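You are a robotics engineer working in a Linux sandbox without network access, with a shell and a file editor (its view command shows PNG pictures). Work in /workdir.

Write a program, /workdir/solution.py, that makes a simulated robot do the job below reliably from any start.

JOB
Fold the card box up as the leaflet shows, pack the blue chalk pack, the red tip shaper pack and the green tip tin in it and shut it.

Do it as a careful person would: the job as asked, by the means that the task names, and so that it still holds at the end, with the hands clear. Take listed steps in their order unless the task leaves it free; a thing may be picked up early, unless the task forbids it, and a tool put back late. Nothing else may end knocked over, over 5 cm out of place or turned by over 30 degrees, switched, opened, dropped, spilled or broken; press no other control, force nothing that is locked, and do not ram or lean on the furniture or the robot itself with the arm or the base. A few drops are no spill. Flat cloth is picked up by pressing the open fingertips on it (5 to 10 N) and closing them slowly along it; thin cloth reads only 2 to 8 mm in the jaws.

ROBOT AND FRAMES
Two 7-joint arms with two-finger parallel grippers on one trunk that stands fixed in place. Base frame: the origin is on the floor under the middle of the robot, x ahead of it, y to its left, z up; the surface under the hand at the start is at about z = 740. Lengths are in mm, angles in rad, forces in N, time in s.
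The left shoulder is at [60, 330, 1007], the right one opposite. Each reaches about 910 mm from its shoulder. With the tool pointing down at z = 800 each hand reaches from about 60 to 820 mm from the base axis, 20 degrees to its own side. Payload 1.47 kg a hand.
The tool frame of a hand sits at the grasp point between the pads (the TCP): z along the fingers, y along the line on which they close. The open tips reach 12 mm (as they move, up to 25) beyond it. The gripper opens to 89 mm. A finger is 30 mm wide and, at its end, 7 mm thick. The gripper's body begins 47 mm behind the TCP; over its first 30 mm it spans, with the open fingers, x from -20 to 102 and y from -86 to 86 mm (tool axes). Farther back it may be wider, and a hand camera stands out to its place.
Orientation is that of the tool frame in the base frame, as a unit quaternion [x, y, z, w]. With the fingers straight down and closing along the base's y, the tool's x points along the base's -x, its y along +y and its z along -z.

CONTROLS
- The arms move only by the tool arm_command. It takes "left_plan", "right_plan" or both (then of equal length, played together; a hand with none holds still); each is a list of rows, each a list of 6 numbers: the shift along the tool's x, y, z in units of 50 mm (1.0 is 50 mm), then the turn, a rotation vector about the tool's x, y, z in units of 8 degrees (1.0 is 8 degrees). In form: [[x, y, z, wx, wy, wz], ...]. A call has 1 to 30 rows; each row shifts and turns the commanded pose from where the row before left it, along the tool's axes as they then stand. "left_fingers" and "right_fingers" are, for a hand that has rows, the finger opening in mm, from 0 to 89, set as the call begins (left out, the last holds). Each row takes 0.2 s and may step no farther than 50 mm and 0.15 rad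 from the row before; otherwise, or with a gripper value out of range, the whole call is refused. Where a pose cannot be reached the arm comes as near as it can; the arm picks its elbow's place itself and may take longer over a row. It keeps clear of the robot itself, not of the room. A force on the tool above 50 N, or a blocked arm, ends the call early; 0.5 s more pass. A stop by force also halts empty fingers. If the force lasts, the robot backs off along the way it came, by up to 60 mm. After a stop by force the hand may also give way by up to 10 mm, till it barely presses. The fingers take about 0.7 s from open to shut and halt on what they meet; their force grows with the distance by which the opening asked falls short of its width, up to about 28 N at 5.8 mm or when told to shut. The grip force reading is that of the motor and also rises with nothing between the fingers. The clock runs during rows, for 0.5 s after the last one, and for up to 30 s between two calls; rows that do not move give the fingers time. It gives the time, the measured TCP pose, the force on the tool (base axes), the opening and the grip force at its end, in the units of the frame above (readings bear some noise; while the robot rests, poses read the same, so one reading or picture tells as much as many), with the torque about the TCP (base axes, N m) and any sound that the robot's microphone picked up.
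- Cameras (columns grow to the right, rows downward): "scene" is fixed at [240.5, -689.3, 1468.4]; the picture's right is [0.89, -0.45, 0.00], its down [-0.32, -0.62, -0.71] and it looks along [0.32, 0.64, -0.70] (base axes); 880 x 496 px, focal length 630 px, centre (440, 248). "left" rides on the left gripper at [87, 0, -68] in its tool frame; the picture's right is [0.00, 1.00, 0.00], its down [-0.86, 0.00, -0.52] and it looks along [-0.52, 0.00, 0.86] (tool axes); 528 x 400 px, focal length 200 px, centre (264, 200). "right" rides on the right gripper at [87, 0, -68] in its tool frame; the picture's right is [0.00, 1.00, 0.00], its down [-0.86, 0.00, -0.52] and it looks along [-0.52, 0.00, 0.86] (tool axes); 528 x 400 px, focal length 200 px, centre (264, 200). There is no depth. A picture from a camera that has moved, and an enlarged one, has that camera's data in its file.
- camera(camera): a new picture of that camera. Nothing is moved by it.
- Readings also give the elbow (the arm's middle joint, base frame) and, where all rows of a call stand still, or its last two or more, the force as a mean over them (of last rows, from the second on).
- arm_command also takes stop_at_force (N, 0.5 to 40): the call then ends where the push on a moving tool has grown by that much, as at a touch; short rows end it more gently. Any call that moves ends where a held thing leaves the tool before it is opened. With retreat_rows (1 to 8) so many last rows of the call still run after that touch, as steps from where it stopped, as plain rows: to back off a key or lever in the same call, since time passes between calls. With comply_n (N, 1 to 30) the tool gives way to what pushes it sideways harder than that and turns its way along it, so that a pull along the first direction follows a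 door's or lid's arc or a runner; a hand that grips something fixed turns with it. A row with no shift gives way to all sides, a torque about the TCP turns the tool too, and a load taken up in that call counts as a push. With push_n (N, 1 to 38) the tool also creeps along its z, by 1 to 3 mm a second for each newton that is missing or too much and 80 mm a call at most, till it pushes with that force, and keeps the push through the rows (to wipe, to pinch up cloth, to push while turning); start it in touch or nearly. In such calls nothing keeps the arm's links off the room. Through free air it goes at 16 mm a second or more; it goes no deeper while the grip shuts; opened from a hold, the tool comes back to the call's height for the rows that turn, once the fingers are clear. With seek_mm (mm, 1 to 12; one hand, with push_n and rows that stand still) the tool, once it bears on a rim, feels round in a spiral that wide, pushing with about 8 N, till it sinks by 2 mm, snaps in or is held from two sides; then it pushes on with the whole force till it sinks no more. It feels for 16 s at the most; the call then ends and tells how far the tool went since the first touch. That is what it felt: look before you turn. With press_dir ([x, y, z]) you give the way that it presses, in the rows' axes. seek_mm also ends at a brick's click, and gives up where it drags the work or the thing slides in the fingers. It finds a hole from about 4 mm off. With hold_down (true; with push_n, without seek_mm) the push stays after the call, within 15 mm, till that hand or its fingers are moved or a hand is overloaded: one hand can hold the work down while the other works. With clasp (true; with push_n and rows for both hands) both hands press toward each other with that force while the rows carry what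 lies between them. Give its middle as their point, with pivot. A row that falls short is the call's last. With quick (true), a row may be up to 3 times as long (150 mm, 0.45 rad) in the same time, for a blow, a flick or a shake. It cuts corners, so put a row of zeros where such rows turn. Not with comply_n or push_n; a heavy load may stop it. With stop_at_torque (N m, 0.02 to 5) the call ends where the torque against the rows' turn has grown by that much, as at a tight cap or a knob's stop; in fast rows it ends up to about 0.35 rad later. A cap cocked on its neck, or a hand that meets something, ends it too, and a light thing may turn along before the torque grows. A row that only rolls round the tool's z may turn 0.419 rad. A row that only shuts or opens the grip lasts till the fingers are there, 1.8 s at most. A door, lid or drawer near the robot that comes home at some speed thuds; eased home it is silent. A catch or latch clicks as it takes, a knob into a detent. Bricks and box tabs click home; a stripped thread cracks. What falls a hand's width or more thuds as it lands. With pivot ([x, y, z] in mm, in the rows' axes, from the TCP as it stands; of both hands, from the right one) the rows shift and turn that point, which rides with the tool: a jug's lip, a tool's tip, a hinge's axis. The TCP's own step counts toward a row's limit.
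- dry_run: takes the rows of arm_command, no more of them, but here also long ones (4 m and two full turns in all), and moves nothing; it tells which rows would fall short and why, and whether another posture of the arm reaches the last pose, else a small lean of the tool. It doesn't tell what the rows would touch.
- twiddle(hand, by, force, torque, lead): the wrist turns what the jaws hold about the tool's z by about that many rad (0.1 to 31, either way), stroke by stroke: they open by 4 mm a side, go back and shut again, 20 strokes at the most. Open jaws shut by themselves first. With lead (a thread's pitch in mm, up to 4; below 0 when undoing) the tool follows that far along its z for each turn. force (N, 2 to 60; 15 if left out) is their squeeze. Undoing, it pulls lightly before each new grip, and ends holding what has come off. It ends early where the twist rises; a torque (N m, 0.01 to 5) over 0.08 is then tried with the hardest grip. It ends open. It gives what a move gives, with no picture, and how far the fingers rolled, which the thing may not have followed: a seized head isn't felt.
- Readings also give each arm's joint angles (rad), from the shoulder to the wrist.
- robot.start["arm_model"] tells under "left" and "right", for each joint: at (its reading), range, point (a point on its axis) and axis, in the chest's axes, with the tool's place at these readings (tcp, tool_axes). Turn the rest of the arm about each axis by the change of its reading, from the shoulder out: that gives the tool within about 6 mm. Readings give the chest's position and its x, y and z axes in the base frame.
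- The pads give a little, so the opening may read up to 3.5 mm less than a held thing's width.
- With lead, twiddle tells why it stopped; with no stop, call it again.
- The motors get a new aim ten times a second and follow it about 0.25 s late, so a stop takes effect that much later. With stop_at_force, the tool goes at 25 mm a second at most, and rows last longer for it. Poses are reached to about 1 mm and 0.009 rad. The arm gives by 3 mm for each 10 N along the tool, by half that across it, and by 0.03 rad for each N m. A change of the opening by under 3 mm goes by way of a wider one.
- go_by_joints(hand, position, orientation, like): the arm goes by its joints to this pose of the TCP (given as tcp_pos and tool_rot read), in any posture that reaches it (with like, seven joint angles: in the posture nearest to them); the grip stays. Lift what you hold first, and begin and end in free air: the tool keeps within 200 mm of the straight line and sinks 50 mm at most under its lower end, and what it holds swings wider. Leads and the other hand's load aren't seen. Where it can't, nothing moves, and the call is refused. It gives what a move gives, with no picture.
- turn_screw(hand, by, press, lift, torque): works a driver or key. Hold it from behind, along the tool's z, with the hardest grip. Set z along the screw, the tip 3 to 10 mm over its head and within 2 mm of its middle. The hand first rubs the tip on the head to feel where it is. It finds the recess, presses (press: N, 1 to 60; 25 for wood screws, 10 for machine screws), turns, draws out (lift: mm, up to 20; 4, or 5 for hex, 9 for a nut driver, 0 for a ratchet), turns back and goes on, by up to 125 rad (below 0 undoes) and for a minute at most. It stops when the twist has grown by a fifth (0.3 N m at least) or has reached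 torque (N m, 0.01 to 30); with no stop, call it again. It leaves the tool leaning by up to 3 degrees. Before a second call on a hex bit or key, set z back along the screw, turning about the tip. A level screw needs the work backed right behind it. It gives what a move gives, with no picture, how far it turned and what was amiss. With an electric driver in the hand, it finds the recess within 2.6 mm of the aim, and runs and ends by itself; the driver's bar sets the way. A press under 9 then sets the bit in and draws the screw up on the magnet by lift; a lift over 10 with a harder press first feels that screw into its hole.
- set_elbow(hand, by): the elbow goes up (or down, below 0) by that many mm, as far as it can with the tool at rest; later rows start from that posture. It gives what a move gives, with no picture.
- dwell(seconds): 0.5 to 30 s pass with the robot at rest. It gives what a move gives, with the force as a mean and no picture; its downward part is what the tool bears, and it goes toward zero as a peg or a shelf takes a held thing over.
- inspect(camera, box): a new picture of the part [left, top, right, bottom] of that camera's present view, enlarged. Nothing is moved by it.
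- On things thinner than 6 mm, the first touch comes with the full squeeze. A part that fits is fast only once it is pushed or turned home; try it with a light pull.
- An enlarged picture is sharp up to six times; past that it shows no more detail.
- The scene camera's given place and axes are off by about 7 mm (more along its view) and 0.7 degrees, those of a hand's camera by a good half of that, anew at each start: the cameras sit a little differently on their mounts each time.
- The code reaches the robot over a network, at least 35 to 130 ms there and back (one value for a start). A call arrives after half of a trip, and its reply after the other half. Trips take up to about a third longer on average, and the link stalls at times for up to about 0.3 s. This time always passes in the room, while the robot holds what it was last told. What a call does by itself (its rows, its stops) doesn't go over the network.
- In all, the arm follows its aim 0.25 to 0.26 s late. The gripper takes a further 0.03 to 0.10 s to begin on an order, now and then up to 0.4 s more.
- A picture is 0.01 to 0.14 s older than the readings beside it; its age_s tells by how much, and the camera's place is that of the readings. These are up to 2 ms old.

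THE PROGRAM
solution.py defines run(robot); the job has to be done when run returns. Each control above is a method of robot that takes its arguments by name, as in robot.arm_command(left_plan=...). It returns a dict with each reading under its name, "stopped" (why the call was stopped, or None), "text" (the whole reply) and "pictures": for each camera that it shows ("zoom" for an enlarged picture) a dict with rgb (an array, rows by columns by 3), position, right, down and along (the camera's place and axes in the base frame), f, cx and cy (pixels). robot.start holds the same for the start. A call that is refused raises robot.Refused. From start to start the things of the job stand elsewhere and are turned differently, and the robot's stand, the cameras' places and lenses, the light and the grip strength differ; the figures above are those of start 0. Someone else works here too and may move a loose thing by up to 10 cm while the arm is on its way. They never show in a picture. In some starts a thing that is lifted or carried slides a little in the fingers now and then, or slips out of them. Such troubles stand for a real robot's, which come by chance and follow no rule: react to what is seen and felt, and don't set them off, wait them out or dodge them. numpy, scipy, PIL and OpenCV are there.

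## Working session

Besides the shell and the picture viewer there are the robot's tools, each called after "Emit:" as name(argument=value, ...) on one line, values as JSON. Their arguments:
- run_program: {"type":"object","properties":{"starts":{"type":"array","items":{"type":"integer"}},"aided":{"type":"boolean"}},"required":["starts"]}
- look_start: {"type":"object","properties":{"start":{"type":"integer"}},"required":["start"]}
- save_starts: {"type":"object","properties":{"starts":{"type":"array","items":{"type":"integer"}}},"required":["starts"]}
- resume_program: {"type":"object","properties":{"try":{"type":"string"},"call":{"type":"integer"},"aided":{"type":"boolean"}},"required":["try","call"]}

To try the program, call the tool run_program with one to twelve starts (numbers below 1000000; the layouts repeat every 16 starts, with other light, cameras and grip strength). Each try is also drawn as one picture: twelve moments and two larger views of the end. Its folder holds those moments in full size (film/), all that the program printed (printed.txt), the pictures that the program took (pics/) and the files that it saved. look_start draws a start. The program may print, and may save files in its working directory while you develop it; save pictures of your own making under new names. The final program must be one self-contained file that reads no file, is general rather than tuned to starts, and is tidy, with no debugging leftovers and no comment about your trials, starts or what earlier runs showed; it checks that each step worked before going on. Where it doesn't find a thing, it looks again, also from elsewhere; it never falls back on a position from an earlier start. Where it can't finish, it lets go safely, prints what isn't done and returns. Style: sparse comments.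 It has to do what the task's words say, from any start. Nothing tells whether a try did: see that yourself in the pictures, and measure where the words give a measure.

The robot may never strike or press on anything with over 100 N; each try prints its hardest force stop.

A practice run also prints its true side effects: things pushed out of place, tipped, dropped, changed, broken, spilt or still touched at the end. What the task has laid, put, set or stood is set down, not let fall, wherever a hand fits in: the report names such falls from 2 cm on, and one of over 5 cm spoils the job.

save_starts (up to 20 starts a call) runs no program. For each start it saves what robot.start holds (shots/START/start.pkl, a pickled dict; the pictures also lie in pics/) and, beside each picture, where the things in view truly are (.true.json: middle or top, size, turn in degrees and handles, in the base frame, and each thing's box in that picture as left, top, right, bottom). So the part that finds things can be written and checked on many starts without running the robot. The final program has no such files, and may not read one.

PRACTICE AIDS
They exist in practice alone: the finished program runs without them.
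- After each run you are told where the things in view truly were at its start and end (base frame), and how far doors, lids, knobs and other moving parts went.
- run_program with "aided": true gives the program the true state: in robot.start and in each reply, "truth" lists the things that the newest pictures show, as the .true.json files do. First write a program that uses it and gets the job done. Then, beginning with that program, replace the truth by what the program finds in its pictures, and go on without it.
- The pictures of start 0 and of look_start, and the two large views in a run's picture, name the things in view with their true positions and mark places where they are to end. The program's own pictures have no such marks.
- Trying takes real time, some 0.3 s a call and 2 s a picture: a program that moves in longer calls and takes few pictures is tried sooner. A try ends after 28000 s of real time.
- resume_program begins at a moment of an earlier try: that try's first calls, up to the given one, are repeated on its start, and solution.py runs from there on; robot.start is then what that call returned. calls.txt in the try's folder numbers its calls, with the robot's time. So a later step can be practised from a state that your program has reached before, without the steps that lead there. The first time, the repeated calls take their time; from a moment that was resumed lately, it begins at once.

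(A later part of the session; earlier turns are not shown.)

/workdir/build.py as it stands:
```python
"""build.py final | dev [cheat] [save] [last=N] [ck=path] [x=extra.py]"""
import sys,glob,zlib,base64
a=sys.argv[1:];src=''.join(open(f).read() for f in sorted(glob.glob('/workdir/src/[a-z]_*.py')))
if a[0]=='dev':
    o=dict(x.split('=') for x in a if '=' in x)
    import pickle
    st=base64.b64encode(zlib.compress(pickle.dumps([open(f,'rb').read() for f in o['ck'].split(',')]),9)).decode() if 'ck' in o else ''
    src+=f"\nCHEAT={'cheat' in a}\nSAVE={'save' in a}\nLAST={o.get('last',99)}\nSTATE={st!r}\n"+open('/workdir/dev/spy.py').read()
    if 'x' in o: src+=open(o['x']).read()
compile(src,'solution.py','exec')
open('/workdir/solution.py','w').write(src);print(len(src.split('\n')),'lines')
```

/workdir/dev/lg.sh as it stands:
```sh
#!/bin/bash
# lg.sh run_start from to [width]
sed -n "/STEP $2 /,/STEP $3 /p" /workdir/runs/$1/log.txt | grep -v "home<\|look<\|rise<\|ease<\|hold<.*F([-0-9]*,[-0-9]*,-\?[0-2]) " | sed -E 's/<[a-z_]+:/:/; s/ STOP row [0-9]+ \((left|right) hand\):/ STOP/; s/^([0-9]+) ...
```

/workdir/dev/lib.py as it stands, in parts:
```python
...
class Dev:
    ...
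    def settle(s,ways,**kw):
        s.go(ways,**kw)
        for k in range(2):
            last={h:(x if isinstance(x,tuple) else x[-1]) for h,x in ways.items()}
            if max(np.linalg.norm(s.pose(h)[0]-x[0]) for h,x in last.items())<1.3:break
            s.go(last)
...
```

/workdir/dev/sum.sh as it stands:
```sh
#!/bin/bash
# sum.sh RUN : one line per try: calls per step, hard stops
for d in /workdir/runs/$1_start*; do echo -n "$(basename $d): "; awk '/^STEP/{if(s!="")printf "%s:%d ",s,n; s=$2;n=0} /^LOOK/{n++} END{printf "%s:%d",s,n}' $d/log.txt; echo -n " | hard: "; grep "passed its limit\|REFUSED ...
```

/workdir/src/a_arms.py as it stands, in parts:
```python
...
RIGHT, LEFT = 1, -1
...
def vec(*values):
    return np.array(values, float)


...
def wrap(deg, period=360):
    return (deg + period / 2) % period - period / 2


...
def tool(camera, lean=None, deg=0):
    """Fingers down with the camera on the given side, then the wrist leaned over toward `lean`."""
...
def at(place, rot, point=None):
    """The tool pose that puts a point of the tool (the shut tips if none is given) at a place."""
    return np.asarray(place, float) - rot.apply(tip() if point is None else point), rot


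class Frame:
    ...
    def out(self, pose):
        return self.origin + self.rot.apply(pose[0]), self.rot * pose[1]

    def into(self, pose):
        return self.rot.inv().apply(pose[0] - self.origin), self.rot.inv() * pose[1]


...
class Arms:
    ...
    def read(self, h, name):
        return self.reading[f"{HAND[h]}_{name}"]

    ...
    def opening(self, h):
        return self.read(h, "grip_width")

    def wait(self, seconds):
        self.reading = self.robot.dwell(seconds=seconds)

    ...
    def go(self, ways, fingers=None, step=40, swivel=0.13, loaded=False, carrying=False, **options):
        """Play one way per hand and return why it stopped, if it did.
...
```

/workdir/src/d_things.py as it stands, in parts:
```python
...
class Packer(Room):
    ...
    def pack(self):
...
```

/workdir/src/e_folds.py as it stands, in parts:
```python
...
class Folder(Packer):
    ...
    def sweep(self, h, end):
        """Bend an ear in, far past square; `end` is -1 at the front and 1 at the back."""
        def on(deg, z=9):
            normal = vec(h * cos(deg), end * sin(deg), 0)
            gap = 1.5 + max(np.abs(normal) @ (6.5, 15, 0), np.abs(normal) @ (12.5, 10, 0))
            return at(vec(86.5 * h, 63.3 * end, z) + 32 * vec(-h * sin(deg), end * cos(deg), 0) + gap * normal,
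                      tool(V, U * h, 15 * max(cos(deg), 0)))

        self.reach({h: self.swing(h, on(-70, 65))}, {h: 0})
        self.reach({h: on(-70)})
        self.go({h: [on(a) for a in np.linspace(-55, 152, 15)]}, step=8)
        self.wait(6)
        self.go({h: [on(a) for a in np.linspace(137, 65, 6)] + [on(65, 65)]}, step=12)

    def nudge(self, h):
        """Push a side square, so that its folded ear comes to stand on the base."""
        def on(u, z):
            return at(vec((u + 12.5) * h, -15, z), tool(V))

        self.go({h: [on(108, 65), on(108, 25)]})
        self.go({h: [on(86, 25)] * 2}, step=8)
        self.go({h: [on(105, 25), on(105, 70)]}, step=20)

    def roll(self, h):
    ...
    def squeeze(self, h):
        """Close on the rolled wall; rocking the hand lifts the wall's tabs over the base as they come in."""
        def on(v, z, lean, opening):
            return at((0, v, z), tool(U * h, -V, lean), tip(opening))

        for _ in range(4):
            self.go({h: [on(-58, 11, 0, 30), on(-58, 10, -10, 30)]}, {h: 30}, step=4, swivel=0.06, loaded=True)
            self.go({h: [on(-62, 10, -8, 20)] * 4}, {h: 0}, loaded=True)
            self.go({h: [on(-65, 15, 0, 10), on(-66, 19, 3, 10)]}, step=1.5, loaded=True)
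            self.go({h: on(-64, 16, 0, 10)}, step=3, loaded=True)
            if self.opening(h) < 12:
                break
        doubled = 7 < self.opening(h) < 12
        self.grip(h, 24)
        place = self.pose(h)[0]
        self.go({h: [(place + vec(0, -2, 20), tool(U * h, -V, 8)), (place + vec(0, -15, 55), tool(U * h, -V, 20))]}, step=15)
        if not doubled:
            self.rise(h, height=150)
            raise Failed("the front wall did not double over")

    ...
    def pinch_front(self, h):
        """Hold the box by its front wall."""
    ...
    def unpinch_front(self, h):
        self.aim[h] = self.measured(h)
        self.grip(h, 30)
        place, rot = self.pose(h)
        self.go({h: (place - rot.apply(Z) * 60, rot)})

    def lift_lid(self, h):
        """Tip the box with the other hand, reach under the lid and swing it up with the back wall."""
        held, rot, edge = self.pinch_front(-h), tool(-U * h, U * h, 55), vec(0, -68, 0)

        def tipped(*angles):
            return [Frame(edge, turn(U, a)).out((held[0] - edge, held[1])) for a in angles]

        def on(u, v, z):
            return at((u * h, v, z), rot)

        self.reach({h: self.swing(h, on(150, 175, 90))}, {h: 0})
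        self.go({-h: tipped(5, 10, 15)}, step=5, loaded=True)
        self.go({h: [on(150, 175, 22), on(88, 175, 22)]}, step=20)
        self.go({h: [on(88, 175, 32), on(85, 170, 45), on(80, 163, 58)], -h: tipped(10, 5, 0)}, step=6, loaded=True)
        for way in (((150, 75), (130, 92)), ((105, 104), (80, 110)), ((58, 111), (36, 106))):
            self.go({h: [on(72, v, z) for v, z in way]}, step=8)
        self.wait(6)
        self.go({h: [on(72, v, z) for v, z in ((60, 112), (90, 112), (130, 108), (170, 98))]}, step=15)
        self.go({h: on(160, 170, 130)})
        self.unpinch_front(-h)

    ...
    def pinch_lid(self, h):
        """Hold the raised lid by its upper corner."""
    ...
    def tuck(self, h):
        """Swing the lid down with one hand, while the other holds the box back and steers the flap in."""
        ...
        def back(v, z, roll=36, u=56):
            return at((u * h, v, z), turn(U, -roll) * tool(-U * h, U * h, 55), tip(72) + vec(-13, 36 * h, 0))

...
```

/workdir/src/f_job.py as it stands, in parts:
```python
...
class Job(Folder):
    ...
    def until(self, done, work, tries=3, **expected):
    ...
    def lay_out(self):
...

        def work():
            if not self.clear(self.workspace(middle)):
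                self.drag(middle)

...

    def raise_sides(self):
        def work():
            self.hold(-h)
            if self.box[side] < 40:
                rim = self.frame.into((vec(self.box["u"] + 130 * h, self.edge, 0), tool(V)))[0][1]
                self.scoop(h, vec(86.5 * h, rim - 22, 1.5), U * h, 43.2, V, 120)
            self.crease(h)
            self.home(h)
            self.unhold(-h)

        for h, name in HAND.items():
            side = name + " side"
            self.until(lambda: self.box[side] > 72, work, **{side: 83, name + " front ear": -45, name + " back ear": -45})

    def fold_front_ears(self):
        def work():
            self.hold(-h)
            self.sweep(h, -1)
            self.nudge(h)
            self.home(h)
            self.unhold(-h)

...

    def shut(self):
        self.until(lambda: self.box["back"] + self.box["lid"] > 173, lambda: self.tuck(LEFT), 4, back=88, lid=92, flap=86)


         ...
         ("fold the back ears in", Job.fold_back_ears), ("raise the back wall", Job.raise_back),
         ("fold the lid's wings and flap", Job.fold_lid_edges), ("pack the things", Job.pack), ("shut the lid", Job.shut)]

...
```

```bash
cd /workdir; cat > dev/ed.py <<'EOF'
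def sub(f,a,b):
    f='/workdir/src/'+{'a':'a_arms','b':'b_sight','c':'c_room','d':'d_things','e':'e_folds','f':'f_job'}[f]+'.py'
    s=open(f).read(); assert s.count(a)==1,(f,a,s.count(a)); open(f,'w').write(s.replace(a,b))
EOF
python3 - <<'EOF'
exec(open('dev/ed.py').read())
sub('e','''        for _ in range(4):
            self.go({h: [on(-58, 11, 0, 30), on(-58, 10, -10, 30)]}, {h: 30}, step=4, swivel=0.06, loaded=True)
            self.go({h: [on(-62, 10, -8, 20)] * 4}, {h: 0}, loaded=True)
            self.go({h: [on(-65, 15, 0, 10), on(-66, 19, 3, 10)]}, step=1.5, loaded=True)
            self.go({h: on(-64, 16, 0, 10)}, step=3, loaded=True)
            if self.opening(h) < 12:
                break
        doubled = 7 < self.opening(h) < 12
''','''        for _ in range(4):
            self.go({h: [on(-58, 11, 0, 30), on(-58, 10, -10, 30)]}, {h: 30}, step=4, swivel=0.06, loaded=True)
            self.go({h: [on(-62, 10, -8, 20)] * 4}, {h: 0}, loaded=True)
            self.go({h: [on(-64, 15, 0, 10), on(-64, 18, 1, 10)]}, step=1.5, loaded=True)
            if self.opening(h) < 12:
                break
        doubled = 7 < self.opening(h) < 12
        if doubled:
            self.go({h: on(-64, 4, 0, 10)}, {h: self.opening(h) - 2.5}, step=1.5, loaded=True)
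            self.go({h: on(-64, 10, 0, 10)}, loaded=True)
''')
sub('e','''        """Close on the rolled wall; rocking the hand lifts the wall's tabs over the base as they come in."""''',
'''        """Close on the rolled wall, rocking its tabs in over the base, and stroke them down into their slots."""''')
sub('e','''        """Bend an ear in, far past square; `end` is -1 at the front and 1 at the back."""
''','''        """Bend an ear in, far past square; `end` is -1 at the front and 1 at the back.

        The finger slides toward the crease as the ear passes square. That draws the side outward and
        keeps the ear's tip above the slot in the base.
        """
''')
sub('e','''            return at(vec(86.5 * h, 63.3 * end, z) + 32 * vec(''','''            radius = np.interp(deg, (-70, 25, 108, 152), (32, 49, 19, 32))
            return at(vec(86.5 * h, 63.3 * end, z) + radius * vec(''')
sub('e','''        self.go({h: [on(a) for a in np.linspace(-55, 152, 15)]}, step=8)
        self.wait(6)
        self.go({h: [on(a) for a in np.linspace(137, 65, 6)] + [on(65, 65)]}, step=12)
''','''        self.go({h: [on(a) for a in np.linspace(-55, 70, 10)]}, step=8)
        caught = self.go({h: [on(a) for a in np.linspace(80, 152, 8)]}, step=5, loaded=True, stop_at_force=10)
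        if not caught:
            self.wait(6)
        self.go({h: [on(a) for a in np.linspace(80 if caught else 137, 65, 6)] + [on(65, 65)]}, step=12)
        return not caught
''')
sub('e','''    def nudge(self, h):
        """Push a side square, so that its folded ear comes to stand on the base."""
        def on(u, z):
            return at(vec((u + 12.5) * h, -15, z), tool(V))

        self.go({h: [on(108, 65), on(108, 25)]})
        self.go({h: [on(86, 25)] * 2}, step=8)
        self.go({h: [on(105, 25), on(105, 70)]}, step=20)
''','''    def nudge(self, h, start, end):
        """Push a side with the fingertips, which move between two distances from the box's middle."""
        def on(u, z):
            return at(vec(u * h, -15, z), tool(V))

        self.go({h: [on(start, 65), on(start, 25)]})
        self.go({h: [on(end, 25)] * 2}, step=8)
        self.go({h: [on(start, 25), on(start, 70)]}, step=20)
''')
sub('f','''            self.sweep(h, -1)
            self.nudge(h)
''','''            if self.sweep(h, -1):
                self.nudge(h, 120, 98.5)
            else:
                self.nudge(h, 58, 82)
''')
sub('e','''    def lift_lid(self, h):''','''    def steer(self, h, v):
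        """Slide the box by its front wall till it stands square at a distance from the robot."""
        goal = Frame((np.clip(self.box["u"], -20, 20), v, 0)).out(self.pinch_front(h))
        self.go({h: [self.frame.into(goal)] * 2}, step=10, swivel=0.05, loaded=True)
        self.unpinch_front(h)

    def lift_lid(self, h):''')
sub('f','''    def raise_sides(self):''','''    def square(self, nearest, farthest):
        """Bring the half-built box to face the robot, within a range of distances."""
        self.until(lambda: nearest < self.box["v"] < farthest and abs(self.box["u"]) < 40 and abs(wrap(self.box["yaw"])) < 4,
                   lambda: self.steer(RIGHT, (nearest + farthest) / 2), 4)

    def raise_sides(self):''')
sub('f','''        def work():
            self.pinch_lid(-h)''','''        def work():
            self.square(432, 466)
            self.pinch_lid(-h)''')
sub('f','''    def shut(self):
        self.until(lambda: self.box["back"] + self.box["lid"] > 173, lambda: self.tuck(LEFT), 4, back=88, lid=92, flap=86)
''','''    def settle(self):
        """Have the box stand square and wholly on the table."""
        nearest = max(self.edge + 70, 432)
        self.square(nearest, max(nearest + 20, 480))

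    def fill(self):
        self.settle()
        self.pack()

    def shut(self):
        def work():
            self.settle()
            self.tuck(LEFT)

        self.until(lambda: self.box["back"] + self.box["lid"] > 173, work, 4, back=88, lid=92, flap=86)
''')
sub('f','Job.pack)','Job.fill)')
EOF
python3 build.py dev save
```

```text
1486 lines
```

Emit:
run_program(starts=[2,3,12,4,5,8], aided=true)

```text
start 2: the simulator could not run this start; take another

start 3: the simulator could not run this start; take another

start 12: the simulator could not run this start; take another

start 4: the simulator could not run this start; take another

start 5: the simulator could not run this start; take another

start 8: the simulator could not run this start; take another
```

```bash
cd /workdir; df -h . /tmp | cat; du -sh runs; ls runs | tail -4; free -m | head -2; ps aux --sort=-%mem | head -4 | cut -c1-150; python3 -c "
import ast;ast.parse(open('solution.py').read());print('parses')"
```

```text
Filesystem      Size  Used Avail Use% Mounted on
/dev/vda        252G  3.4G   78G   5% /
/dev/vda        252G  3.4G   78G   5% /
1.9G	runs
046_start3
046_start4
046_start5
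046_start8
               total        used        free      shared  buff/cache   available
Mem:            3987         350        3634          13         227        3636
USER       PID %CPU %MEM    VSZ   RSS TTY      STAT START   TIME COMMAND
root         1  0.1  0.3  63868 12320 ?        S<Ll Dec21   0:49 /process_api --firecracker-init --addr 0.0.0.0:2024 --max-ws-buffer-size 32768 --bloc
agent      441  0.0  0.1   6020  5068 ?        Ss   Dec21   0:00 bash /dev/fd/3
parses
```

Emit:
run_program(starts=[18,19,28,20,21,24], aided=true)

```text
start 18: the program ran to its end; ended at 795 s after 412 calls; force stops 0; side effects: none; picture: runs/048_start18/film.png
truly, at the start (base frame, mm): card box middle [566.0, -44.0, 741.0], turned -120.0 degrees; blue chalk pack middle [523.0, 148.0, 752.0], turned -53.0 degrees; card box inside top [567.0, -44.0, 743.0], turned -120.0 degrees; red tip shaper pack middle [529.0, 213.0, 750.0], turned 7.0 degrees; green tip tin middle [506.0, -253.0, 749.0], turned 109.0 degrees; card box right back ear middle [588.0, -181.0, 741.0], turned to 0.0 degrees (shut 90.0, open 0.0); card box right lid wing middle [668.0, -215.0, 741.0], turned to 0.0 degrees (shut 90.0, open 0.0); card box right side middle [512.0, -137.0, 741.0], turned to 0.0 degrees (shut 90.0, open 0.0); cracked ferrule middle [583.0, -475.0, 759.0], turned -90.0 degrees; screw-on tip middle [536.0, -475.0, 755.0], turned -90.0 degrees; card box back wall middle [642.0, -87.0, 741.0], turned to 0.0 degrees (shut 90.0, open 0.0); card box right front ear middle [434.0, -92.0, 741.0], turned to -0.0 degrees (shut 90.0, open 0.0); card box lid middle [714.0, -129.0, 741.0], turned to -0.0 degrees (shut 90.0, open 0.0); tip parts board middle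 [558.0, -500.0, 747.0], turned -90.0 degrees; card box left front ear middle [541.0, 95.0, 741.0], turned to -0.0 degrees (shut 90.0, open 0.0); card box inner wall middle [447.0, 25.0, 741.0], turned to -0.0 degrees (shut 90.0, open 0.0)
truly, at the end (base frame, mm): card box middle [451.0, 9.0, 741.0], turned -89.0 degrees; card box inside top [452.0, 9.0, 743.0], turned -89.0 degrees; card box left lid wing middle [453.0, 87.0, 770.0], turned to 103.3 degrees (shut 90.0, open 0.0); card box right lid wing middle [456.0, -69.0, 770.0], turned to 102.9 degrees (shut 90.0, open 0.0); card box left side middle [449.0, 95.0, 763.0], turned to 91.6 degrees (shut 90.0, open 0.0); card box right side middle [452.0, -78.0, 763.0], turned to 90.1 degrees (shut 90.0, open 0.0); card box right back ear middle [515.0, -52.0, 763.0], turned to 89.3 degrees (shut 90.0, open 0.0); card box lid middle [458.0, 9.0, 786.0], turned to 91.9 degrees (shut 90.0, open 0.0); card box back wall middle [518.0, 10.0, 763.0], turned to 87.0 degrees (shut 90.0, open 0.0); card box wall top middle [387.0, 8.0, 785.0], turned to 82.3 degrees (shut 90.0, open 0.0); card box lid flap middle [395.0, 8.0, 770.0], turned to 87.4 degrees (shut 90.0, open 0.0); card box inner wall middle [391.0, 8.0, 764.0], turned to 96.7 degrees (shut 90.0, open 0.0); card box front wall middle [384.0, 8.0, 763.0], turned to 89.4 degrees (shut 90.0, open 0.0); screw-on tip middle [536.0, -475.0, 755.0], turned -90.0 degrees; cracked ferrule middle [583.0, -475.0, 759.0], turned -90.0 degrees; tip parts board middle [558.0, -500.0, 747.0], turned -90.0 degrees
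truly, parts that move: card box right back ear turns from 90 (shut) to 0 (open) degrees: 0 at the start, -78.9 to 151.2 on the way, 89.3 at the end; card box right lid wing turns from 90 (shut) to 0 (open) degrees: 0 at the start, 0 to 172 on the way, 102.9 at the end; card box right side turns from 90 (shut) to 0 (open) degrees: 0 at the start, -0.1 to 160.8 on the way, 90.1 at the end; card box back wall turns from 90 (shut) to 0 (open) degrees: 0 at the start, -1.2 to 90.6 on the way, 87 at the end; card box right front ear turns from 90 (shut) to 0 (open) degrees: -0 at the start, -78.9 to 145.8 on the way, 89.5 at the end; card box lid turns from 90 (shut) to 0 (open) degrees: -0 at the start, -0.3 to 91.9 on the way, 91.9 at the end; card box left front ear turns from 90 (shut) to 0 (open) degrees: -0 at the start, -78.9 to 151 on the way, 89.6 at the end; card box inner wall turns from 90 (shut) to 0 (open) degrees: -0 at the start, -0 to 110.7 on the way, 96.7 at the end
end step 10 calls 412 t 794s real 1526s

start 19: the program ran to its end; ended at 869 s after 438 calls; force stops 0; side effects: none; picture: runs/048_start19/film.png
truly, at the start (base frame, mm): card box middle [517.0, 67.0, 741.0], turned -94.0 degrees; blue chalk pack middle [489.0, 287.0, 752.0], turned 136.0 degrees; card box inside top [519.0, 67.0, 743.0], turned -94.0 degrees; red tip shaper pack middle [772.0, 310.0, 750.0], turned -31.0 degrees; green tip tin middle [527.0, -129.0, 749.0], turned 94.0 degrees; card box left front ear middle [435.0, 182.0, 741.0], turned to -0.0 degrees (shut 90.0, open 0.0); card box right front ear middle [419.0, -34.0, 741.0], turned to -0.0 degrees (shut 90.0, open 0.0); card box right side middle [509.0, -40.0, 741.0], turned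 to 0.0 degrees (shut 90.0, open 0.0); card box left side middle [525.0, 175.0, 741.0], turned to 0.0 degrees (shut 90.0, open 0.0); card box right back ear middle [597.0, -46.0, 741.0], turned to 0.0 degrees (shut 90.0, open 0.0); card box left back ear middle [612.0, 169.0, 741.0], turned to 0.0 degrees (shut 90.0, open 0.0); card box front wall middle [429.0, 74.0, 741.0], turned to -0.0 degrees (shut 90.0, open 0.0); card box wall top middle [404.0, 75.0, 741.0], turned to -0.0 degrees (shut 90.0, open 0.0); card box inner wall middle [380.0, 77.0, 741.0], turned to -0.0 degrees (shut 90.0, open 0.0); screw-on tip middle [586.0, -325.0, 755.0], turned -90.0 degrees; card box back wall middle [605.0, 61.0, 741.0], turned to -0.0 degrees (shut 90.0, open 0.0)
truly, at the end (base frame, mm): card box inside top [476.0, 18.0, 743.0], turned -89.0 degrees; card box left lid wing middle [477.0, 97.0, 772.0], turned to 103.2 degrees (shut 90.0, open 0.0); card box right lid wing middle [481.0, -62.0, 772.0], turned to 97.5 degrees (shut 90.0, open 0.0); card box left side middle [473.0, 104.0, 763.0], turned to 91.4 degrees (shut 90.0, open 0.0); card box right side middle [477.0, -68.0, 763.0], turned to 90.4 degrees (shut 90.0, open 0.0); card box right back ear middle [540.0, -42.0, 763.0], turned to 89.4 degrees (shut 90.0, open 0.0); screw-on tip middle [586.0, -325.0, 755.0], turned -90.0 degrees; card box lid middle [482.0, 18.0, 787.0], turned to 90.5 degrees (shut 90.0, open 0.0); cracked ferrule middle [633.0, -325.0, 759.0], turned -90.0 degrees; card box back wall middle [543.0, 20.0, 763.0], turned to 86.8 degrees (shut 90.0, open 0.0); card box wall top middle [411.0, 17.0, 785.0], turned to 81.4 degrees (shut 90.0, open 0.0); tip parts board middle [608.0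, -350.0, 747.0], turned -90.0 degrees; brass collar middle [586.0, -375.0, 753.0], turned -90.0 degrees; card box inner wall middle [415.0, 17.0, 764.0], turned to 97.6 degrees (shut 90.0, open 0.0); card box front wall middle [408.0, 17.0, 763.0], turned to 89.4 degrees (shut 90.0, open 0.0); new ferrule middle [633.0, -375.0, 759.0], turned -90.0 degrees
truly, parts that move: card box left front ear turns from 90 (shut) to 0 (open) degrees: -0 at the start, -78.9 to 149.4 on the way, 89.6 at the end; card box right front ear turns from 90 (shut) to 0 (open) degrees: -0 at the start, -78.9 to 148.1 on the way, 89.6 at the end; card box right side turns from 90 (shut) to 0 (open) degrees: 0 at the start, -0.1 to 161 on the way, 90.4 at the end; card box left side turns from 90 (shut) to 0 (open) degrees: 0 at the start, 0 to 160.9 on the way, 91.4 at the end; card box right back ear turns from 90 (shut) to 0 (open) degrees: 0 at the start, -78.9 to 149.1 on the way, 89.4 at the end; card box left back ear turns from 90 (shut) to 0 (open) degrees: 0 at the start, -78.9 to 150.9 on the way, 89.4 at the end; card box front wall turns from 90 (shut) to 0 (open) degrees: -0 at the start, -0.2 to 90.7 on the way, 89.4 at the end; card box wall top turns from 90 (shut) to 0 (open) degrees: -0 at the start, -0 to 99 on the way, 81.4 at the end
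end step 10 calls 438 t 868s real 1594s

start 28: the program ran to its end; ended at 847 s after 434 calls; force stops 0; side effects: none; picture: runs/048_start28/film.png
truly, at the start (base frame, mm): card box middle [390.0, 30.0, 741.0], turned -95.0 degrees; blue chalk pack middle [337.0, 241.0, 752.0], turned 83.0 degrees; card box inside top [392.0, 30.0, 743.0], turned -95.0 degrees; red tip shaper pack middle [619.0, 190.0, 750.0], turned 16.0 degrees; green tip tin middle [412.0, -214.0, 749.0], turned 47.0 degrees; card box right back ear middle [467.0, -86.0, 741.0], turned to 0.0 degrees (shut 90.0, open 0.0); card box right side middle [380.0, -78.0, 741.0], turned to 0.0 degrees (shut 90.0, open 0.0); card box right lid wing middle [554.0, -84.0, 741.0], turned to 0.0 degrees (shut 90.0, open 0.0); card box back wall middle [478.0, 22.0, 741.0], turned to -0.0 degrees (shut 90.0, open 0.0); card box left side middle [400.0, 138.0, 741.0], turned to 0.0 degrees (shut 90.0, open 0.0); card box lid middle [561.0, 14.0, 741.0], turned to -0.0 degrees (shut 90.0, open 0.0); card box left back ear middle [488.0, 129.0, 741.0], turned to 0.0 degrees (shut 90.0, open 0.0); card box right front ear middle [290.0, -69.0, 741.0], turned to -0.0 degrees (shut 90.0, open 0.0); card box left front ear middle [311.0, 146.0, 741.0], turned to -0.0 degrees (shut 90.0, open 0.0); card box front wall middle [302.0, 38.0, 741.0], turned to -0.0 degrees (shut 90.0, open 0.0); card box lid flap middle [639.0, 6.0, 741.0], turned to 0.0 degrees (shut 90.0, open 0.0)
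truly, at the end (base frame, mm): card box inside top [455.0, -17.0, 743.0], turned -88.0 degrees; card box right lid wing middle [461.0, -97.0, 769.0], turned to 94.9 degrees (shut 90.0, open 0.0); card box left lid wing middle [454.0, 62.0, 770.0], turned to 103.2 degrees (shut 90.0, open 0.0); card box right side middle [457.0, -102.0, 763.0], turned to 91.6 degrees (shut 90.0, open 0.0); card box left side middle [450.0, 69.0, 763.0], turned to 91.6 degrees (shut 90.0, open 0.0); card box lid middle [461.0, -16.0, 785.0], turned to 92.2 degrees (shut 90.0, open 0.0); card box back wall middle [521.0, -14.0, 763.0], turned to 87.0 degrees (shut 90.0, open 0.0); card box wall top middle [390.0, -19.0, 785.0], turned to 81.4 degrees (shut 90.0, open 0.0); card box lid flap middle [398.0, -19.0, 769.0], turned to 87.1 degrees (shut 90.0, open 0.0); card box inner wall middle [394.0, -19.0, 764.0], turned to 97.5 degrees (shut 90.0, open 0.0); card box front wall middle [387.0, -20.0, 763.0], turned to 89.4 degrees (shut 90.0, open 0.0); cracked ferrule middle [483.0, -475.0, 759.0], turned -90.0 degrees; screw-on tip middle [436.0, -475.0, 755.0], turned -90.0 degrees; tip parts board middle [458.0, -500.0, 747.0], turned -90.0 degrees; new ferrule middle [483.0, -525.0, 759.0], turned -90.0 degrees; brass collar middle [436.0, -525.0, 753.0], turned -90.0 degrees
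truly, parts that move: card box right back ear turns from 90 (shut) to 0 (open) degrees: 0 at the start, -78.9 to 149.9 on the way, 89.4 at the end; card box right side turns from 90 (shut) to 0 (open) degrees: 0 at the start, -0.1 to 160.7 on the way, 91.6 at the end; card box right lid wing turns from 90 (shut) to 0 (open) degrees: 0 at the start, 0 to 172 on the way, 94.9 at the end; card box back wall turns from 90 (shut) to 0 (open) degrees: -0 at the start, -1.2 to 90.6 on the way, 87 at the end; card box left side turns from 90 (shut) to 0 (open) degrees: 0 at the start, 0 to 160.9 on the way, 91.6 at the end; card box lid turns from 90 (shut) to 0 (open) degrees: -0 at the start, -0.3 to 92.2 on the way, 92.2 at the end; card box left back ear turns from 90 (shut) to 0 (open) degrees: 0 at the start, -78.9 to 153.4 on the way, 89.4 at the end; card box right front ear turns from 90 (shut) to 0 (open) degrees: -0 at the start, -78.9 to 149.2 on the way, 89.6 at the end
end step 10 calls 434 t 847s real 1601s

start 20: the program ran to its end; ended at 1011 s after 512 calls; force stops 0; side effects: none; picture: runs/048_start20/film.png
truly, at the start (base frame, mm): card box middle [588.0, -26.0, 741.0], turned -106.0 degrees; blue chalk pack middle [526.0, 196.0, 752.0], turned -123.0 degrees; card box inside top [589.0, -26.0, 743.0], turned -106.0 degrees; red tip shaper pack middle [708.0, 161.0, 750.0], turned 142.0 degrees; green tip tin middle [647.0, -239.0, 749.0], turned 161.0 degrees; card box right front ear middle [471.0, -104.0, 741.0], turned to -0.0 degrees (shut 90.0, open 0.0); card box right side middle [557.0, -130.0, 741.0], turned to 0.0 degrees (shut 90.0, open 0.0); card box right back ear middle [641.0, -154.0, 741.0],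 turned to 0.0 degrees (shut 90.0, open 0.0); card box left front ear middle [531.0, 103.0, 741.0], turned to -0.0 degrees (shut 90.0, open 0.0); card box front wall middle [503.0, -1.0, 741.0], turned to -0.0 degrees (shut 90.0, open 0.0); card box wall top middle [479.0, 6.0, 741.0], turned to -0.0 degrees (shut 90.0, open 0.0); card box inner wall middle [455.0, 13.0, 741.0], turned to 0.0 degrees (shut 90.0, open 0.0); card box left side middle [618.0, 78.0, 741.0], turned to 0.0 degrees (shut 90.0, open 0.0); screw-on tip middle [586.0, -475.0, 755.0], turned -90.0 degrees; card box right lid wing middle [727.0, -169.0, 741.0], turned to 0.0 degrees (shut 90.0, open 0.0); card box back wall middle [672.0, -51.0, 741.0], turned to -0.0 degrees (shut 90.0, open 0.0)
truly, at the end (base frame, mm): card box middle [471.0, -53.0, 741.0], turned -103.0 degrees; blue chalk pack middle [450.0, -17.0, 755.0], turned -106.0 degrees; card box inside top [473.0, -53.0, 743.0], turned -103.0 degrees; red tip shaper pack middle [499.0, -31.0, 753.0], turned -105.0 degrees; green tip tin middle [458.0, -92.0, 752.0], turned 27.0 degrees; card box right lid wing middle [566.0, -157.0, 835.0], turned to 94.9 degrees (shut 90.0, open 0.0); card box lid flap middle [618.0, -87.0, 893.0], turned to 58.0 degrees (shut 90.0, open 0.0); card box lid middle [596.0, -81.0, 825.0], turned to 15.1 degrees (shut 90.0, open 0.0); card box left lid wing middle [602.0, -2.0, 835.0], turned to 103.3 degrees (shut 90.0, open 0.0); card box right back ear middle [519.0, -127.0, 763.0], turned to 88.9 degrees (shut 90.0, open 0.0); card box right side middle [451.0, -137.0, 763.0], turned to 90.0 degrees (shut 90.0, open 0.0); card box left side middle [490.0, 32.0, 763.0], turned to 90.0 degrees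 (shut 90.0, open 0.0); card box back wall middle [551.0, -71.0, 757.0], turned to 44.6 degrees (shut 90.0, open 0.0); card box left back ear middle [547.0, -6.0, 763.0], turned to 88.2 degrees (shut 90.0, open 0.0); card box wall top middle [409.0, -38.0, 785.0], turned to 81.4 degrees (shut 90.0, open 0.0); card box inner wall middle [413.0, -39.0, 764.0], turned to 97.5 degrees (shut 90.0, open 0.0)
truly, parts that move: card box right front ear turns from 90 (shut) to 0 (open) degrees: -0 at the start, -78.9 to 145 on the way, 89.6 at the end; card box right side turns from 90 (shut) to 0 (open) degrees: 0 at the start, -0.1 to 160.8 on the way, 90 at the end; card box right back ear turns from 90 (shut) to 0 (open) degrees: 0 at the start, -78.9 to 151.2 on the way, 88.9 at the end; card box left front ear turns from 90 (shut) to 0 (open) degrees: -0 at the start, -78.9 to 145 on the way, 89.6 at the end; card box front wall turns from 90 (shut) to 0 (open) degrees: -0 at the start, -0.2 to 90.7 on the way, 89.4 at the end; card box wall top turns from 90 (shut) to 0 (open) degrees: -0 at the start, -0 to 98.4 on the way, 81.4 at the end; card box inner wall turns from 90 (shut) to 0 (open) degrees: 0 at the start, 0 to 115.7 on the way, 97.5 at the end; card box left side turns from 90 (shut) to 0 (open) degrees: 0 at the start, 0 to 160.9 on the way, 90 at the end
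FAILED 10 shut the lid it did not stay as it should call 508
end step 10 calls 512 t 1011s real 1641s

start 21: the program ran to its end; ended at 953 s after 520 calls; force stops 0; side effects: none; picture: runs/048_start21/film.png
truly, at the start (base frame, mm): card box middle [532.0, -31.0, 741.0], turned -111.0 degrees; blue chalk pack middle [534.0, 220.0, 752.0], turned -111.0 degrees; card box inside top [534.0, -31.0, 743.0], turned -111.0 degrees; red tip shaper pack middle [737.0, 153.0, 750.0], turned -128.0 degrees; green tip tin middle [572.0, -231.0, 749.0], turned -48.0 degrees; card box right side middle [493.0, -132.0, 741.0], turned to 0.0 degrees (shut 90.0, open 0.0); card box right front ear middle [409.0, -99.0, 741.0], turned to -0.0 degrees (shut 90.0, open 0.0); card box right back ear middle [575.0, -163.0, 741.0], turned to 0.0 degrees (shut 90.0, open 0.0); card box front wall middle [450.0, 1.0, 741.0], turned to -0.0 degrees (shut 90.0, open 0.0); card box wall top middle [427.0, 10.0, 741.0], turned to -0.0 degrees (shut 90.0, open 0.0); card box inner wall middle [404.0, 19.0, 741.0], turned to -0.0 degrees (shut 90.0, open 0.0); card box back wall middle [614.0, -63.0, 741.0], turned to -0.0 degrees (shut 90.0, open 0.0); card box left front ear middle [487.0, 103.0, 741.0], turned to -0.0 degrees (shut 90.0, open 0.0); card box right lid wing middle [659.0, -185.0, 741.0], turned to 0.0 degrees (shut 90.0, open 0.0); card box left side middle [571.0, 70.0, 741.0], turned to 0.0 degrees (shut 90.0, open 0.0); card box lid middle [692.0, -93.0, 741.0], turned to -0.0 degrees (shut 90.0, open 0.0)
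truly, at the end (base frame, mm): card box middle [480.0, 20.0, 741.0], turned -89.0 degrees; card box inside top [482.0, 20.0, 743.0], turned -89.0 degrees; card box left lid wing middle [483.0, 98.0, 769.0], turned to 103.3 degrees (shut 90.0, open 0.0); card box right lid wing middle [486.0, -59.0, 769.0], turned to 102.9 degrees (shut 90.0, open 0.0); card box left side middle [478.0, 106.0, 763.0], turned to 90.3 degrees (shut 90.0, open 0.0); card box right side middle [482.0, -67.0, 763.0], turned to 90.2 degrees (shut 90.0, open 0.0); card box left back ear middle [542.0, 83.0, 763.0], turned to 89.4 degrees (shut 90.0, open 0.0); card box lid middle [487.0, 20.0, 784.0], turned to 93.0 degrees (shut 90.0, open 0.0); card box back wall middle [548.0, 21.0, 763.0], turned to 87.1 degrees (shut 90.0, open 0.0); card box wall top middle [417.0, 18.0, 785.0], turned to 82.3 degrees (shut 90.0, open 0.0); card box lid flap middle [425.0, 19.0, 767.0], turned to 86.5 degrees (shut 90.0, open 0.0); card box inner wall middle [420.0, 18.0, 764.0], turned to 96.7 degrees (shut 90.0, open 0.0); card box front wall middle [413.0, 18.0, 763.0], turned to 89.4 degrees (shut 90.0, open 0.0); screw-on tip middle [586.0, -475.0, 755.0], turned -90.0 degrees; tip parts board middle [608.0, -500.0, 747.0], turned -90.0 degrees
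truly, parts that move: card box right side turns from 90 (shut) to 0 (open) degrees: 0 at the start, -0.1 to 160.8 on the way, 90.2 at the end; card box right front ear turns from 90 (shut) to 0 (open) degrees: -0 at the start, -78.9 to 147.9 on the way, 89.5 at the end; card box right back ear turns from 90 (shut) to 0 (open) degrees: 0 at the start, -78.9 to 151.8 on the way, 89.4 at the end; card box front wall turns from 90 (shut) to 0 (open) degrees: -0 at the start, -0.2 to 90.7 on the way, 89.4 at the end; card box wall top turns from 90 (shut) to 0 (open) degrees: -0 at the start, -0 to 98 on the way, 82.3 at the end; card box inner wall turns from 90 (shut) to 0 (open) degrees: -0 at the start, -0 to 111 on the way, 96.7 at the end; card box back wall turns from 90 (shut) to 0 (open) degrees: -0 at the start, -1.2 to 90.7 on the way, 87.1 at the end; card box left front ear turns from 90 (shut) to 0 (open) degrees: -0 at the start, -78.9 to 148.4 on the way, 89.6 at the end
end step 10 calls 520 t 953s real 1612s

start 24: the program ran to its end; ended at 992 s after 522 calls; force stops 0; side effects: none; picture: runs/048_start24/film.png
truly, at the start (base frame, mm): card box middle [474.0, 47.0, 741.0], turned -106.0 degrees; blue chalk pack middle [541.0, 319.0, 752.0], turned 165.0 degrees; card box inside top [476.0, 46.0, 743.0], turned -106.0 degrees; red tip shaper pack middle [666.0, 177.0, 750.0], turned -167.0 degrees; green tip tin middle [542.0, -169.0, 749.0], turned 100.0 degrees; card box right side middle [444.0, -57.0, 741.0], turned to 0.0 degrees (shut 90.0, open 0.0); card box right back ear middle [528.0, -82.0, 741.0], turned to 0.0 degrees (shut 90.0, open 0.0); card box right front ear middle [357.0, -31.0, 741.0],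 turned to -0.0 degrees (shut 90.0, open 0.0); card box left front ear middle [418.0, 176.0, 741.0], turned to -0.0 degrees (shut 90.0, open 0.0); card box left side middle [505.0, 150.0, 741.0], turned to 0.0 degrees (shut 90.0, open 0.0); card box right lid wing middle [613.0, -97.0, 741.0], turned to 0.0 degrees (shut 90.0, open 0.0); card box back wall middle [559.0, 22.0, 741.0], turned to -0.0 degrees (shut 90.0, open 0.0); card box left back ear middle [589.0, 125.0, 741.0], turned to 0.0 degrees (shut 90.0, open 0.0); card box front wall middle [389.0, 72.0, 741.0], turned to -0.0 degrees (shut 90.0, open 0.0); card box wall top middle [366.0, 79.0, 741.0], turned to -0.0 degrees (shut 90.0, open 0.0); card box lid middle [638.0, -2.0, 741.0], turned to -0.0 degrees (shut 90.0, open 0.0)
truly, at the end (base frame, mm): card box middle [448.0, -50.0, 741.0], turned -103.0 degrees; blue chalk pack middle [432.0, -8.0, 755.0], turned -105.0 degrees; card box inside top [449.0, -51.0, 743.0], turned -103.0 degrees; red tip shaper pack middle [478.0, -27.0, 753.0], turned -104.0 degrees; green tip tin middle [436.0, -88.0, 752.0], turned -35.0 degrees; card box right lid wing middle [542.0, -153.0, 835.0], turned to 103.0 degrees (shut 90.0, open 0.0); card box lid flap middle [594.0, -85.0, 893.0], turned to 61.0 degrees (shut 90.0, open 0.0); card box lid middle [572.0, -80.0, 825.0], turned to 15.0 degrees (shut 90.0, open 0.0); card box left lid wing middle [579.0, -1.0, 835.0], turned to 103.3 degrees (shut 90.0, open 0.0); card box right back ear middle [494.0, -125.0, 762.0], turned to 91.0 degrees (shut 90.0, open 0.0); card box right side middle [428.0, -134.0, 763.0], turned to 91.0 degrees (shut 90.0, open 0.0); card box left side middle [468.0, 34.0, 763.0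], turned to 90.1 degrees (shut 90.0, open 0.0); card box back wall middle [527.0, -69.0, 757.0], turned to 44.8 degrees (shut 90.0, open 0.0); cracked ferrule middle [533.0, -375.0, 759.0], turned -90.0 degrees; card box left back ear middle [525.0, -5.0, 763.0], turned to 86.6 degrees (shut 90.0, open 0.0); screw-on tip middle [486.0, -375.0, 755.0], turned -90.0 degrees
truly, parts that move: card box right side turns from 90 (shut) to 0 (open) degrees: 0 at the start, -0.1 to 160.8 on the way, 91 at the end; card box right back ear turns from 90 (shut) to 0 (open) degrees: 0 at the start, -78.9 to 155.6 on the way, 91 at the end; card box right front ear turns from 90 (shut) to 0 (open) degrees: -0 at the start, -78.9 to 154 on the way, 89.6 at the end; card box left front ear turns from 90 (shut) to 0 (open) degrees: -0 at the start, -78.9 to 145.2 on the way, 89.6 at the end; card box left side turns from 90 (shut) to 0 (open) degrees: 0 at the start, -0.1 to 160.8 on the way, 90.1 at the end; card box right lid wing turns from 90 (shut) to 0 (open) degrees: 0 at the start, -0.1 to 172 on the way, 103 at the end; card box back wall turns from 90 (shut) to 0 (open) degrees: -0 at the start, -1.3 to 79.1 on the way, 44.8 at the end; card box left back ear turns from 90 (shut) to 0 (open) degrees: 0 at the start, -78.9 to 147.5 on the way, 86.6 at the end
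FAILED 10 shut the lid it did not stay as it should call 518
end step 10 calls 522 t 992s real 1736s
```

```bash
cd /workdir; python3 build.py final >/dev/null; cp solution.py dev/final_048.py; dev/sum.sh 048; for s in 20 24 18; do echo == $s; grep "^LOOK" runs/048_start$s/log.txt | tail -14 | cut -c1-90 | grep "FL=\|W=" | head -3; dev/lg.sh 048_start$s 10 11 150 | head -22; done
```

```text
048_start18: 0:0 1:3 2:2 3:2 4:3 5:1 6:2 7:1 8:3 9:3 10:1 | hard: 
048_start19: 0:0 1:2 2:2 3:2 4:2 5:2 6:2 7:1 8:3 9:5 10:1 | hard: 
048_start20: 0:0 1:2 2:2 3:2 4:2 5:2 6:2 7:1 8:3 9:4 10:7 | hard: 
048_start21: 0:0 1:3 2:2 3:2 4:2 5:2 6:2 7:1 8:3 9:7 10:1 | hard: 
048_start24: 0:0 1:3 2:2 3:2 4:2 5:2 6:2 7:1 8:2 9:3 10:7 | hard: 
048_start28: 0:0 1:2 2:2 3:2 4:2 5:2 6:2 7:1 8:3 9:3 10:3 | hard: 
== 20
LOOK 305 0.88 (9,449,-0) err(1.7,-0.1,-0.1) RW=102/103 1.4s
LOOK 332 0.92 (3,451,-0) err(0.7,-0.3,-0.2) LW=96/104 RW=102/95 FL=83/58 2.2s
LOOK 343 0.91 (5,478,-1) err(0.6,-1.0,-1.0) LW=96/104 RW=102/95 FL=83/58 0.6s
STEP 10 shut the lid
401 tuck: R(-28,-98,110) F(-0,0,1) w60 L(-161,181,101) F(-0,-1,-0) w72 | b(-1,0,0)
402 tuck: R(-43,-107,104) F(1,-0,0) w60 L(-159,189,94) F(1,0,0) w72 | b(-1,0,0)
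403 tuck: R(-43,-90,50) F(0,-0,-1) w60 L(-63,189,88) F(-1,-0,0) w72 | b(12,-1,-8)
404 tuck: L(-63,116,94) F(-0,1,0) w73 | BW=78 LID=20 b(21,-4,-11)
405 tuck: L(-62,80,93) F(0,1,-0) w72 | BW=45 LID=15 b(33,-6,-13)
406 tuck: L(-63,52,70) F(0,-0,1) w72 | b(33,-6,-13)
407 tuck: R(-45,-97,93) F(-1,-0,0) w30 | b(33,-6,-13)
408 tuck: R(-45,-65,76) F(1,0,-1) w30 | b(33,-6,-13)
409 tuck: L(-62,39,62) F(-0,-1,0) w72 | b(33,-6,-13)
410 tuck: R(-44,-100,77) F(1,0,0) w30 | b(33,-6,-13)
411 tuck: L(-64,36,59) F(0,-0,0) w72 | b(33,-6,-13)
412 tuck: R(-45,-103,133) F(-0,-0,1) w30 L(-163,35,120) F(-1,1,0) w72 | b(33,-6,-13)
LOOK 418 0.89 (39,471,-14) err(1.3,-1.0,-0.6) BW=44/45 LID=15/15 LW=96/103 RW=102/95 FL=60/58 1.4s
419 pinch_front: R(96,-61,109) F(0,0,1) w36 | b(-2,1,1)
420 pinch_front: R(94,-64,110) F(-1,0,1) w36 | b(-2,1,1)
421 pinch_front: R(65,-63,47) F(0,0,1) w36 | b(-2,1,1)
422 grip: R(65,-63,47) F(0,-1,0) w10 | b(-1,1,1)
423 pinch_front: R(65,-63,47) F(2,-3,8) w10 | b(-2,1,1)
424 steer: R(59,-43,47) F(2,-2,7) w10 | b(-21,3,14)
425 grip: R(59,-43,47) F(-0,-0,0) w30 | b(-21,3,14)
426 unpinch_front: R(83,-37,101) F(-1,1,-0) w30 | b(-21,3,14)
== 24
LOOK 293 0.81 (26,450,-2) err(-0.2,0.4,-0.1) BW=49/46 LID=13/16 1.0s
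LOOK 316 0.85 (29,447,-2) err(-0.3,0.4,0.5) RW=98/103 1.5s
LOOK 347 0.86 (31,448,-3) err(-0.5,-1.0,0.4) LW=98/104 FL=60/61 2.2s
STEP 10 shut the lid
408 tuck: R(-45,-105,102) F(-0,-0,1) w60 L(-160,187,93) F(-1,-0,-0) w72 | b(0,1,-0)
409 tuck: R(-44,-106,104) F(0,0,-0) w60 L(-157,188,93) F(0,-1,1) w72 | b(0,1,-0)
410 tuck: R(-44,-90,51) F(-0,0,0) w61 L(-62,189,88) F(-1,1,0) w72 | BW=46 b(11,-2,-8)
411 tuck: L(-63,116,94) F(-0,1,-1) w72 | LBE=89 BW=78 LID=20 b(20,-4,-11)
412 tuck: L(-64,79,94) F(0,-1,-0) w72 | LBE=87 BW=46 LID=15 b(32,-7,-13)
413 tuck: L(-63,52,71) F(0,-1,0) w72 | b(32,-7,-13)
414 tuck: R(-45,-95,93) F(1,1,-0) w30 | b(32,-7,-13)
415 tuck: R(-44,-65,75) F(-0,1,0) w30 | b(32,-7,-13)
416 tuck: L(-64,38,62) F(0,1,-1) w72 | b(32,-7,-13)
417 tuck: R(-45,-101,79) F(1,-1,-1) w30 | b(32,-7,-13)
418 tuck: L(-64,36,60) F(0,0,0) w72 | b(32,-7,-13)
419 tuck: R(-45,-100,136) F(0,-0,-1) w30 L(-163,35,119) F(0,0,-1) w72 | b(32,-7,-13)
LOOK 423 0.94 (64,441,-16) err(0.7,-0.5,0.4) BW=40/44 LID=21/15 FL=26/61 1.3s
424 pinch_front: R(95,-63,109) F(1,0,-0) w36 | b(-1,0,-0)
425 pinch_front: R(66,-62,46) F(0,-0,-0) w36 | b(-1,0,-0)
426 grip: R(66,-62,46) F(1,-0,1) w10 | b(-1,1,-0)
427 pinch_front: R(66,-61,46) F(-1,-1,4) w10 | b(-1,2,-0)
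428 steer: R(35,-37,46) F(1,-1,5) w10 | b(-47,6,16)
429 grip: R(34,-38,45) F(1,-0,0) w29 | b(-47,6,16)
430 unpinch_front: R(59,-33,100) F(-0,0,-1) w29 | b(-47,6,16)
LOOK 435 0.91 (20,458,1) err(-0.2,-1.1,0.7) FL=26/61 0.9s
== 18
LOOK 179 0.92 (-9,462,-5) err(0.0,-0.4,-0.6) FW=43/41 1.0s
LOOK 217 0.96 (-12,457,-4) err(-0.3,-0.5,-0.3) FW=89/89 WT=84/81 IW=95/98 1.0s
LOOK 274 0.87 (-15,456,-5) err(-0.2,0.1,0.2) BW=47/46 LID=19/19 1.0s
STEP 10 shut the lid
396 tuck: R(-30,-98,108) F(-0,-1,0) w60 L(-160,180,102) F(0,0,0) w72 | b(-1,0,-1)
397 tuck: R(-44,-108,101) F(1,-0,0) w60 L(-157,188,94) F(1,-1,-1) w72 | b(-1,0,-1)
398 tuck: R(-44,-90,51) F(0,0,0) w60 L(-65,189,88) F(-0,0,0) w72 | b(0,1,-1)
399 tuck: L(-63,115,93) F(0,2,1) w72 | BW=77 LID=24 b(0,1,-1)
400 tuck: L(-63,78,93) F(-1,1,-1) w72 | LBE=90 BW=91 LID=34 b(-1,1,0)
401 tuck: L(-62,52,73) F(-1,3,3) w72 | LID=62 b(-1,0,0)
402 tuck: R(-44,-95,93) F(-0,-0,0) w30 | b(0,-1,0)
403 tuck: R(-45,-65,75) F(-0,-2,-2) w30 | LID=60 FL=106 b(0,-1,0)
404 tuck: L(-62,43,68) F(2,4,10) w73 | BW=86 LID=84 FL=104 b(-1,1,0)
405 tuck: R(-44,-97,81) F(0,-0,-0) w30 | BW=88 LID=87 FL=92 b(-1,-1,1)
406 tuck: L(-63,35,61) F(0,0,1) w72 | LID=91 FL=89 b(-1,-1,1)
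407 tuck: R(-45,-102,133) F(-0,1,-0) w30 L(-161,37,120) F(0,0,-0) w72 | b(-1,-1,1)
LOOK 412 0.99 (-9,450,1) err(-0.1,-1.3,-0.3) BW=87/87 LID=91/92 LW=96/103 FL=86/87 1.1s
```

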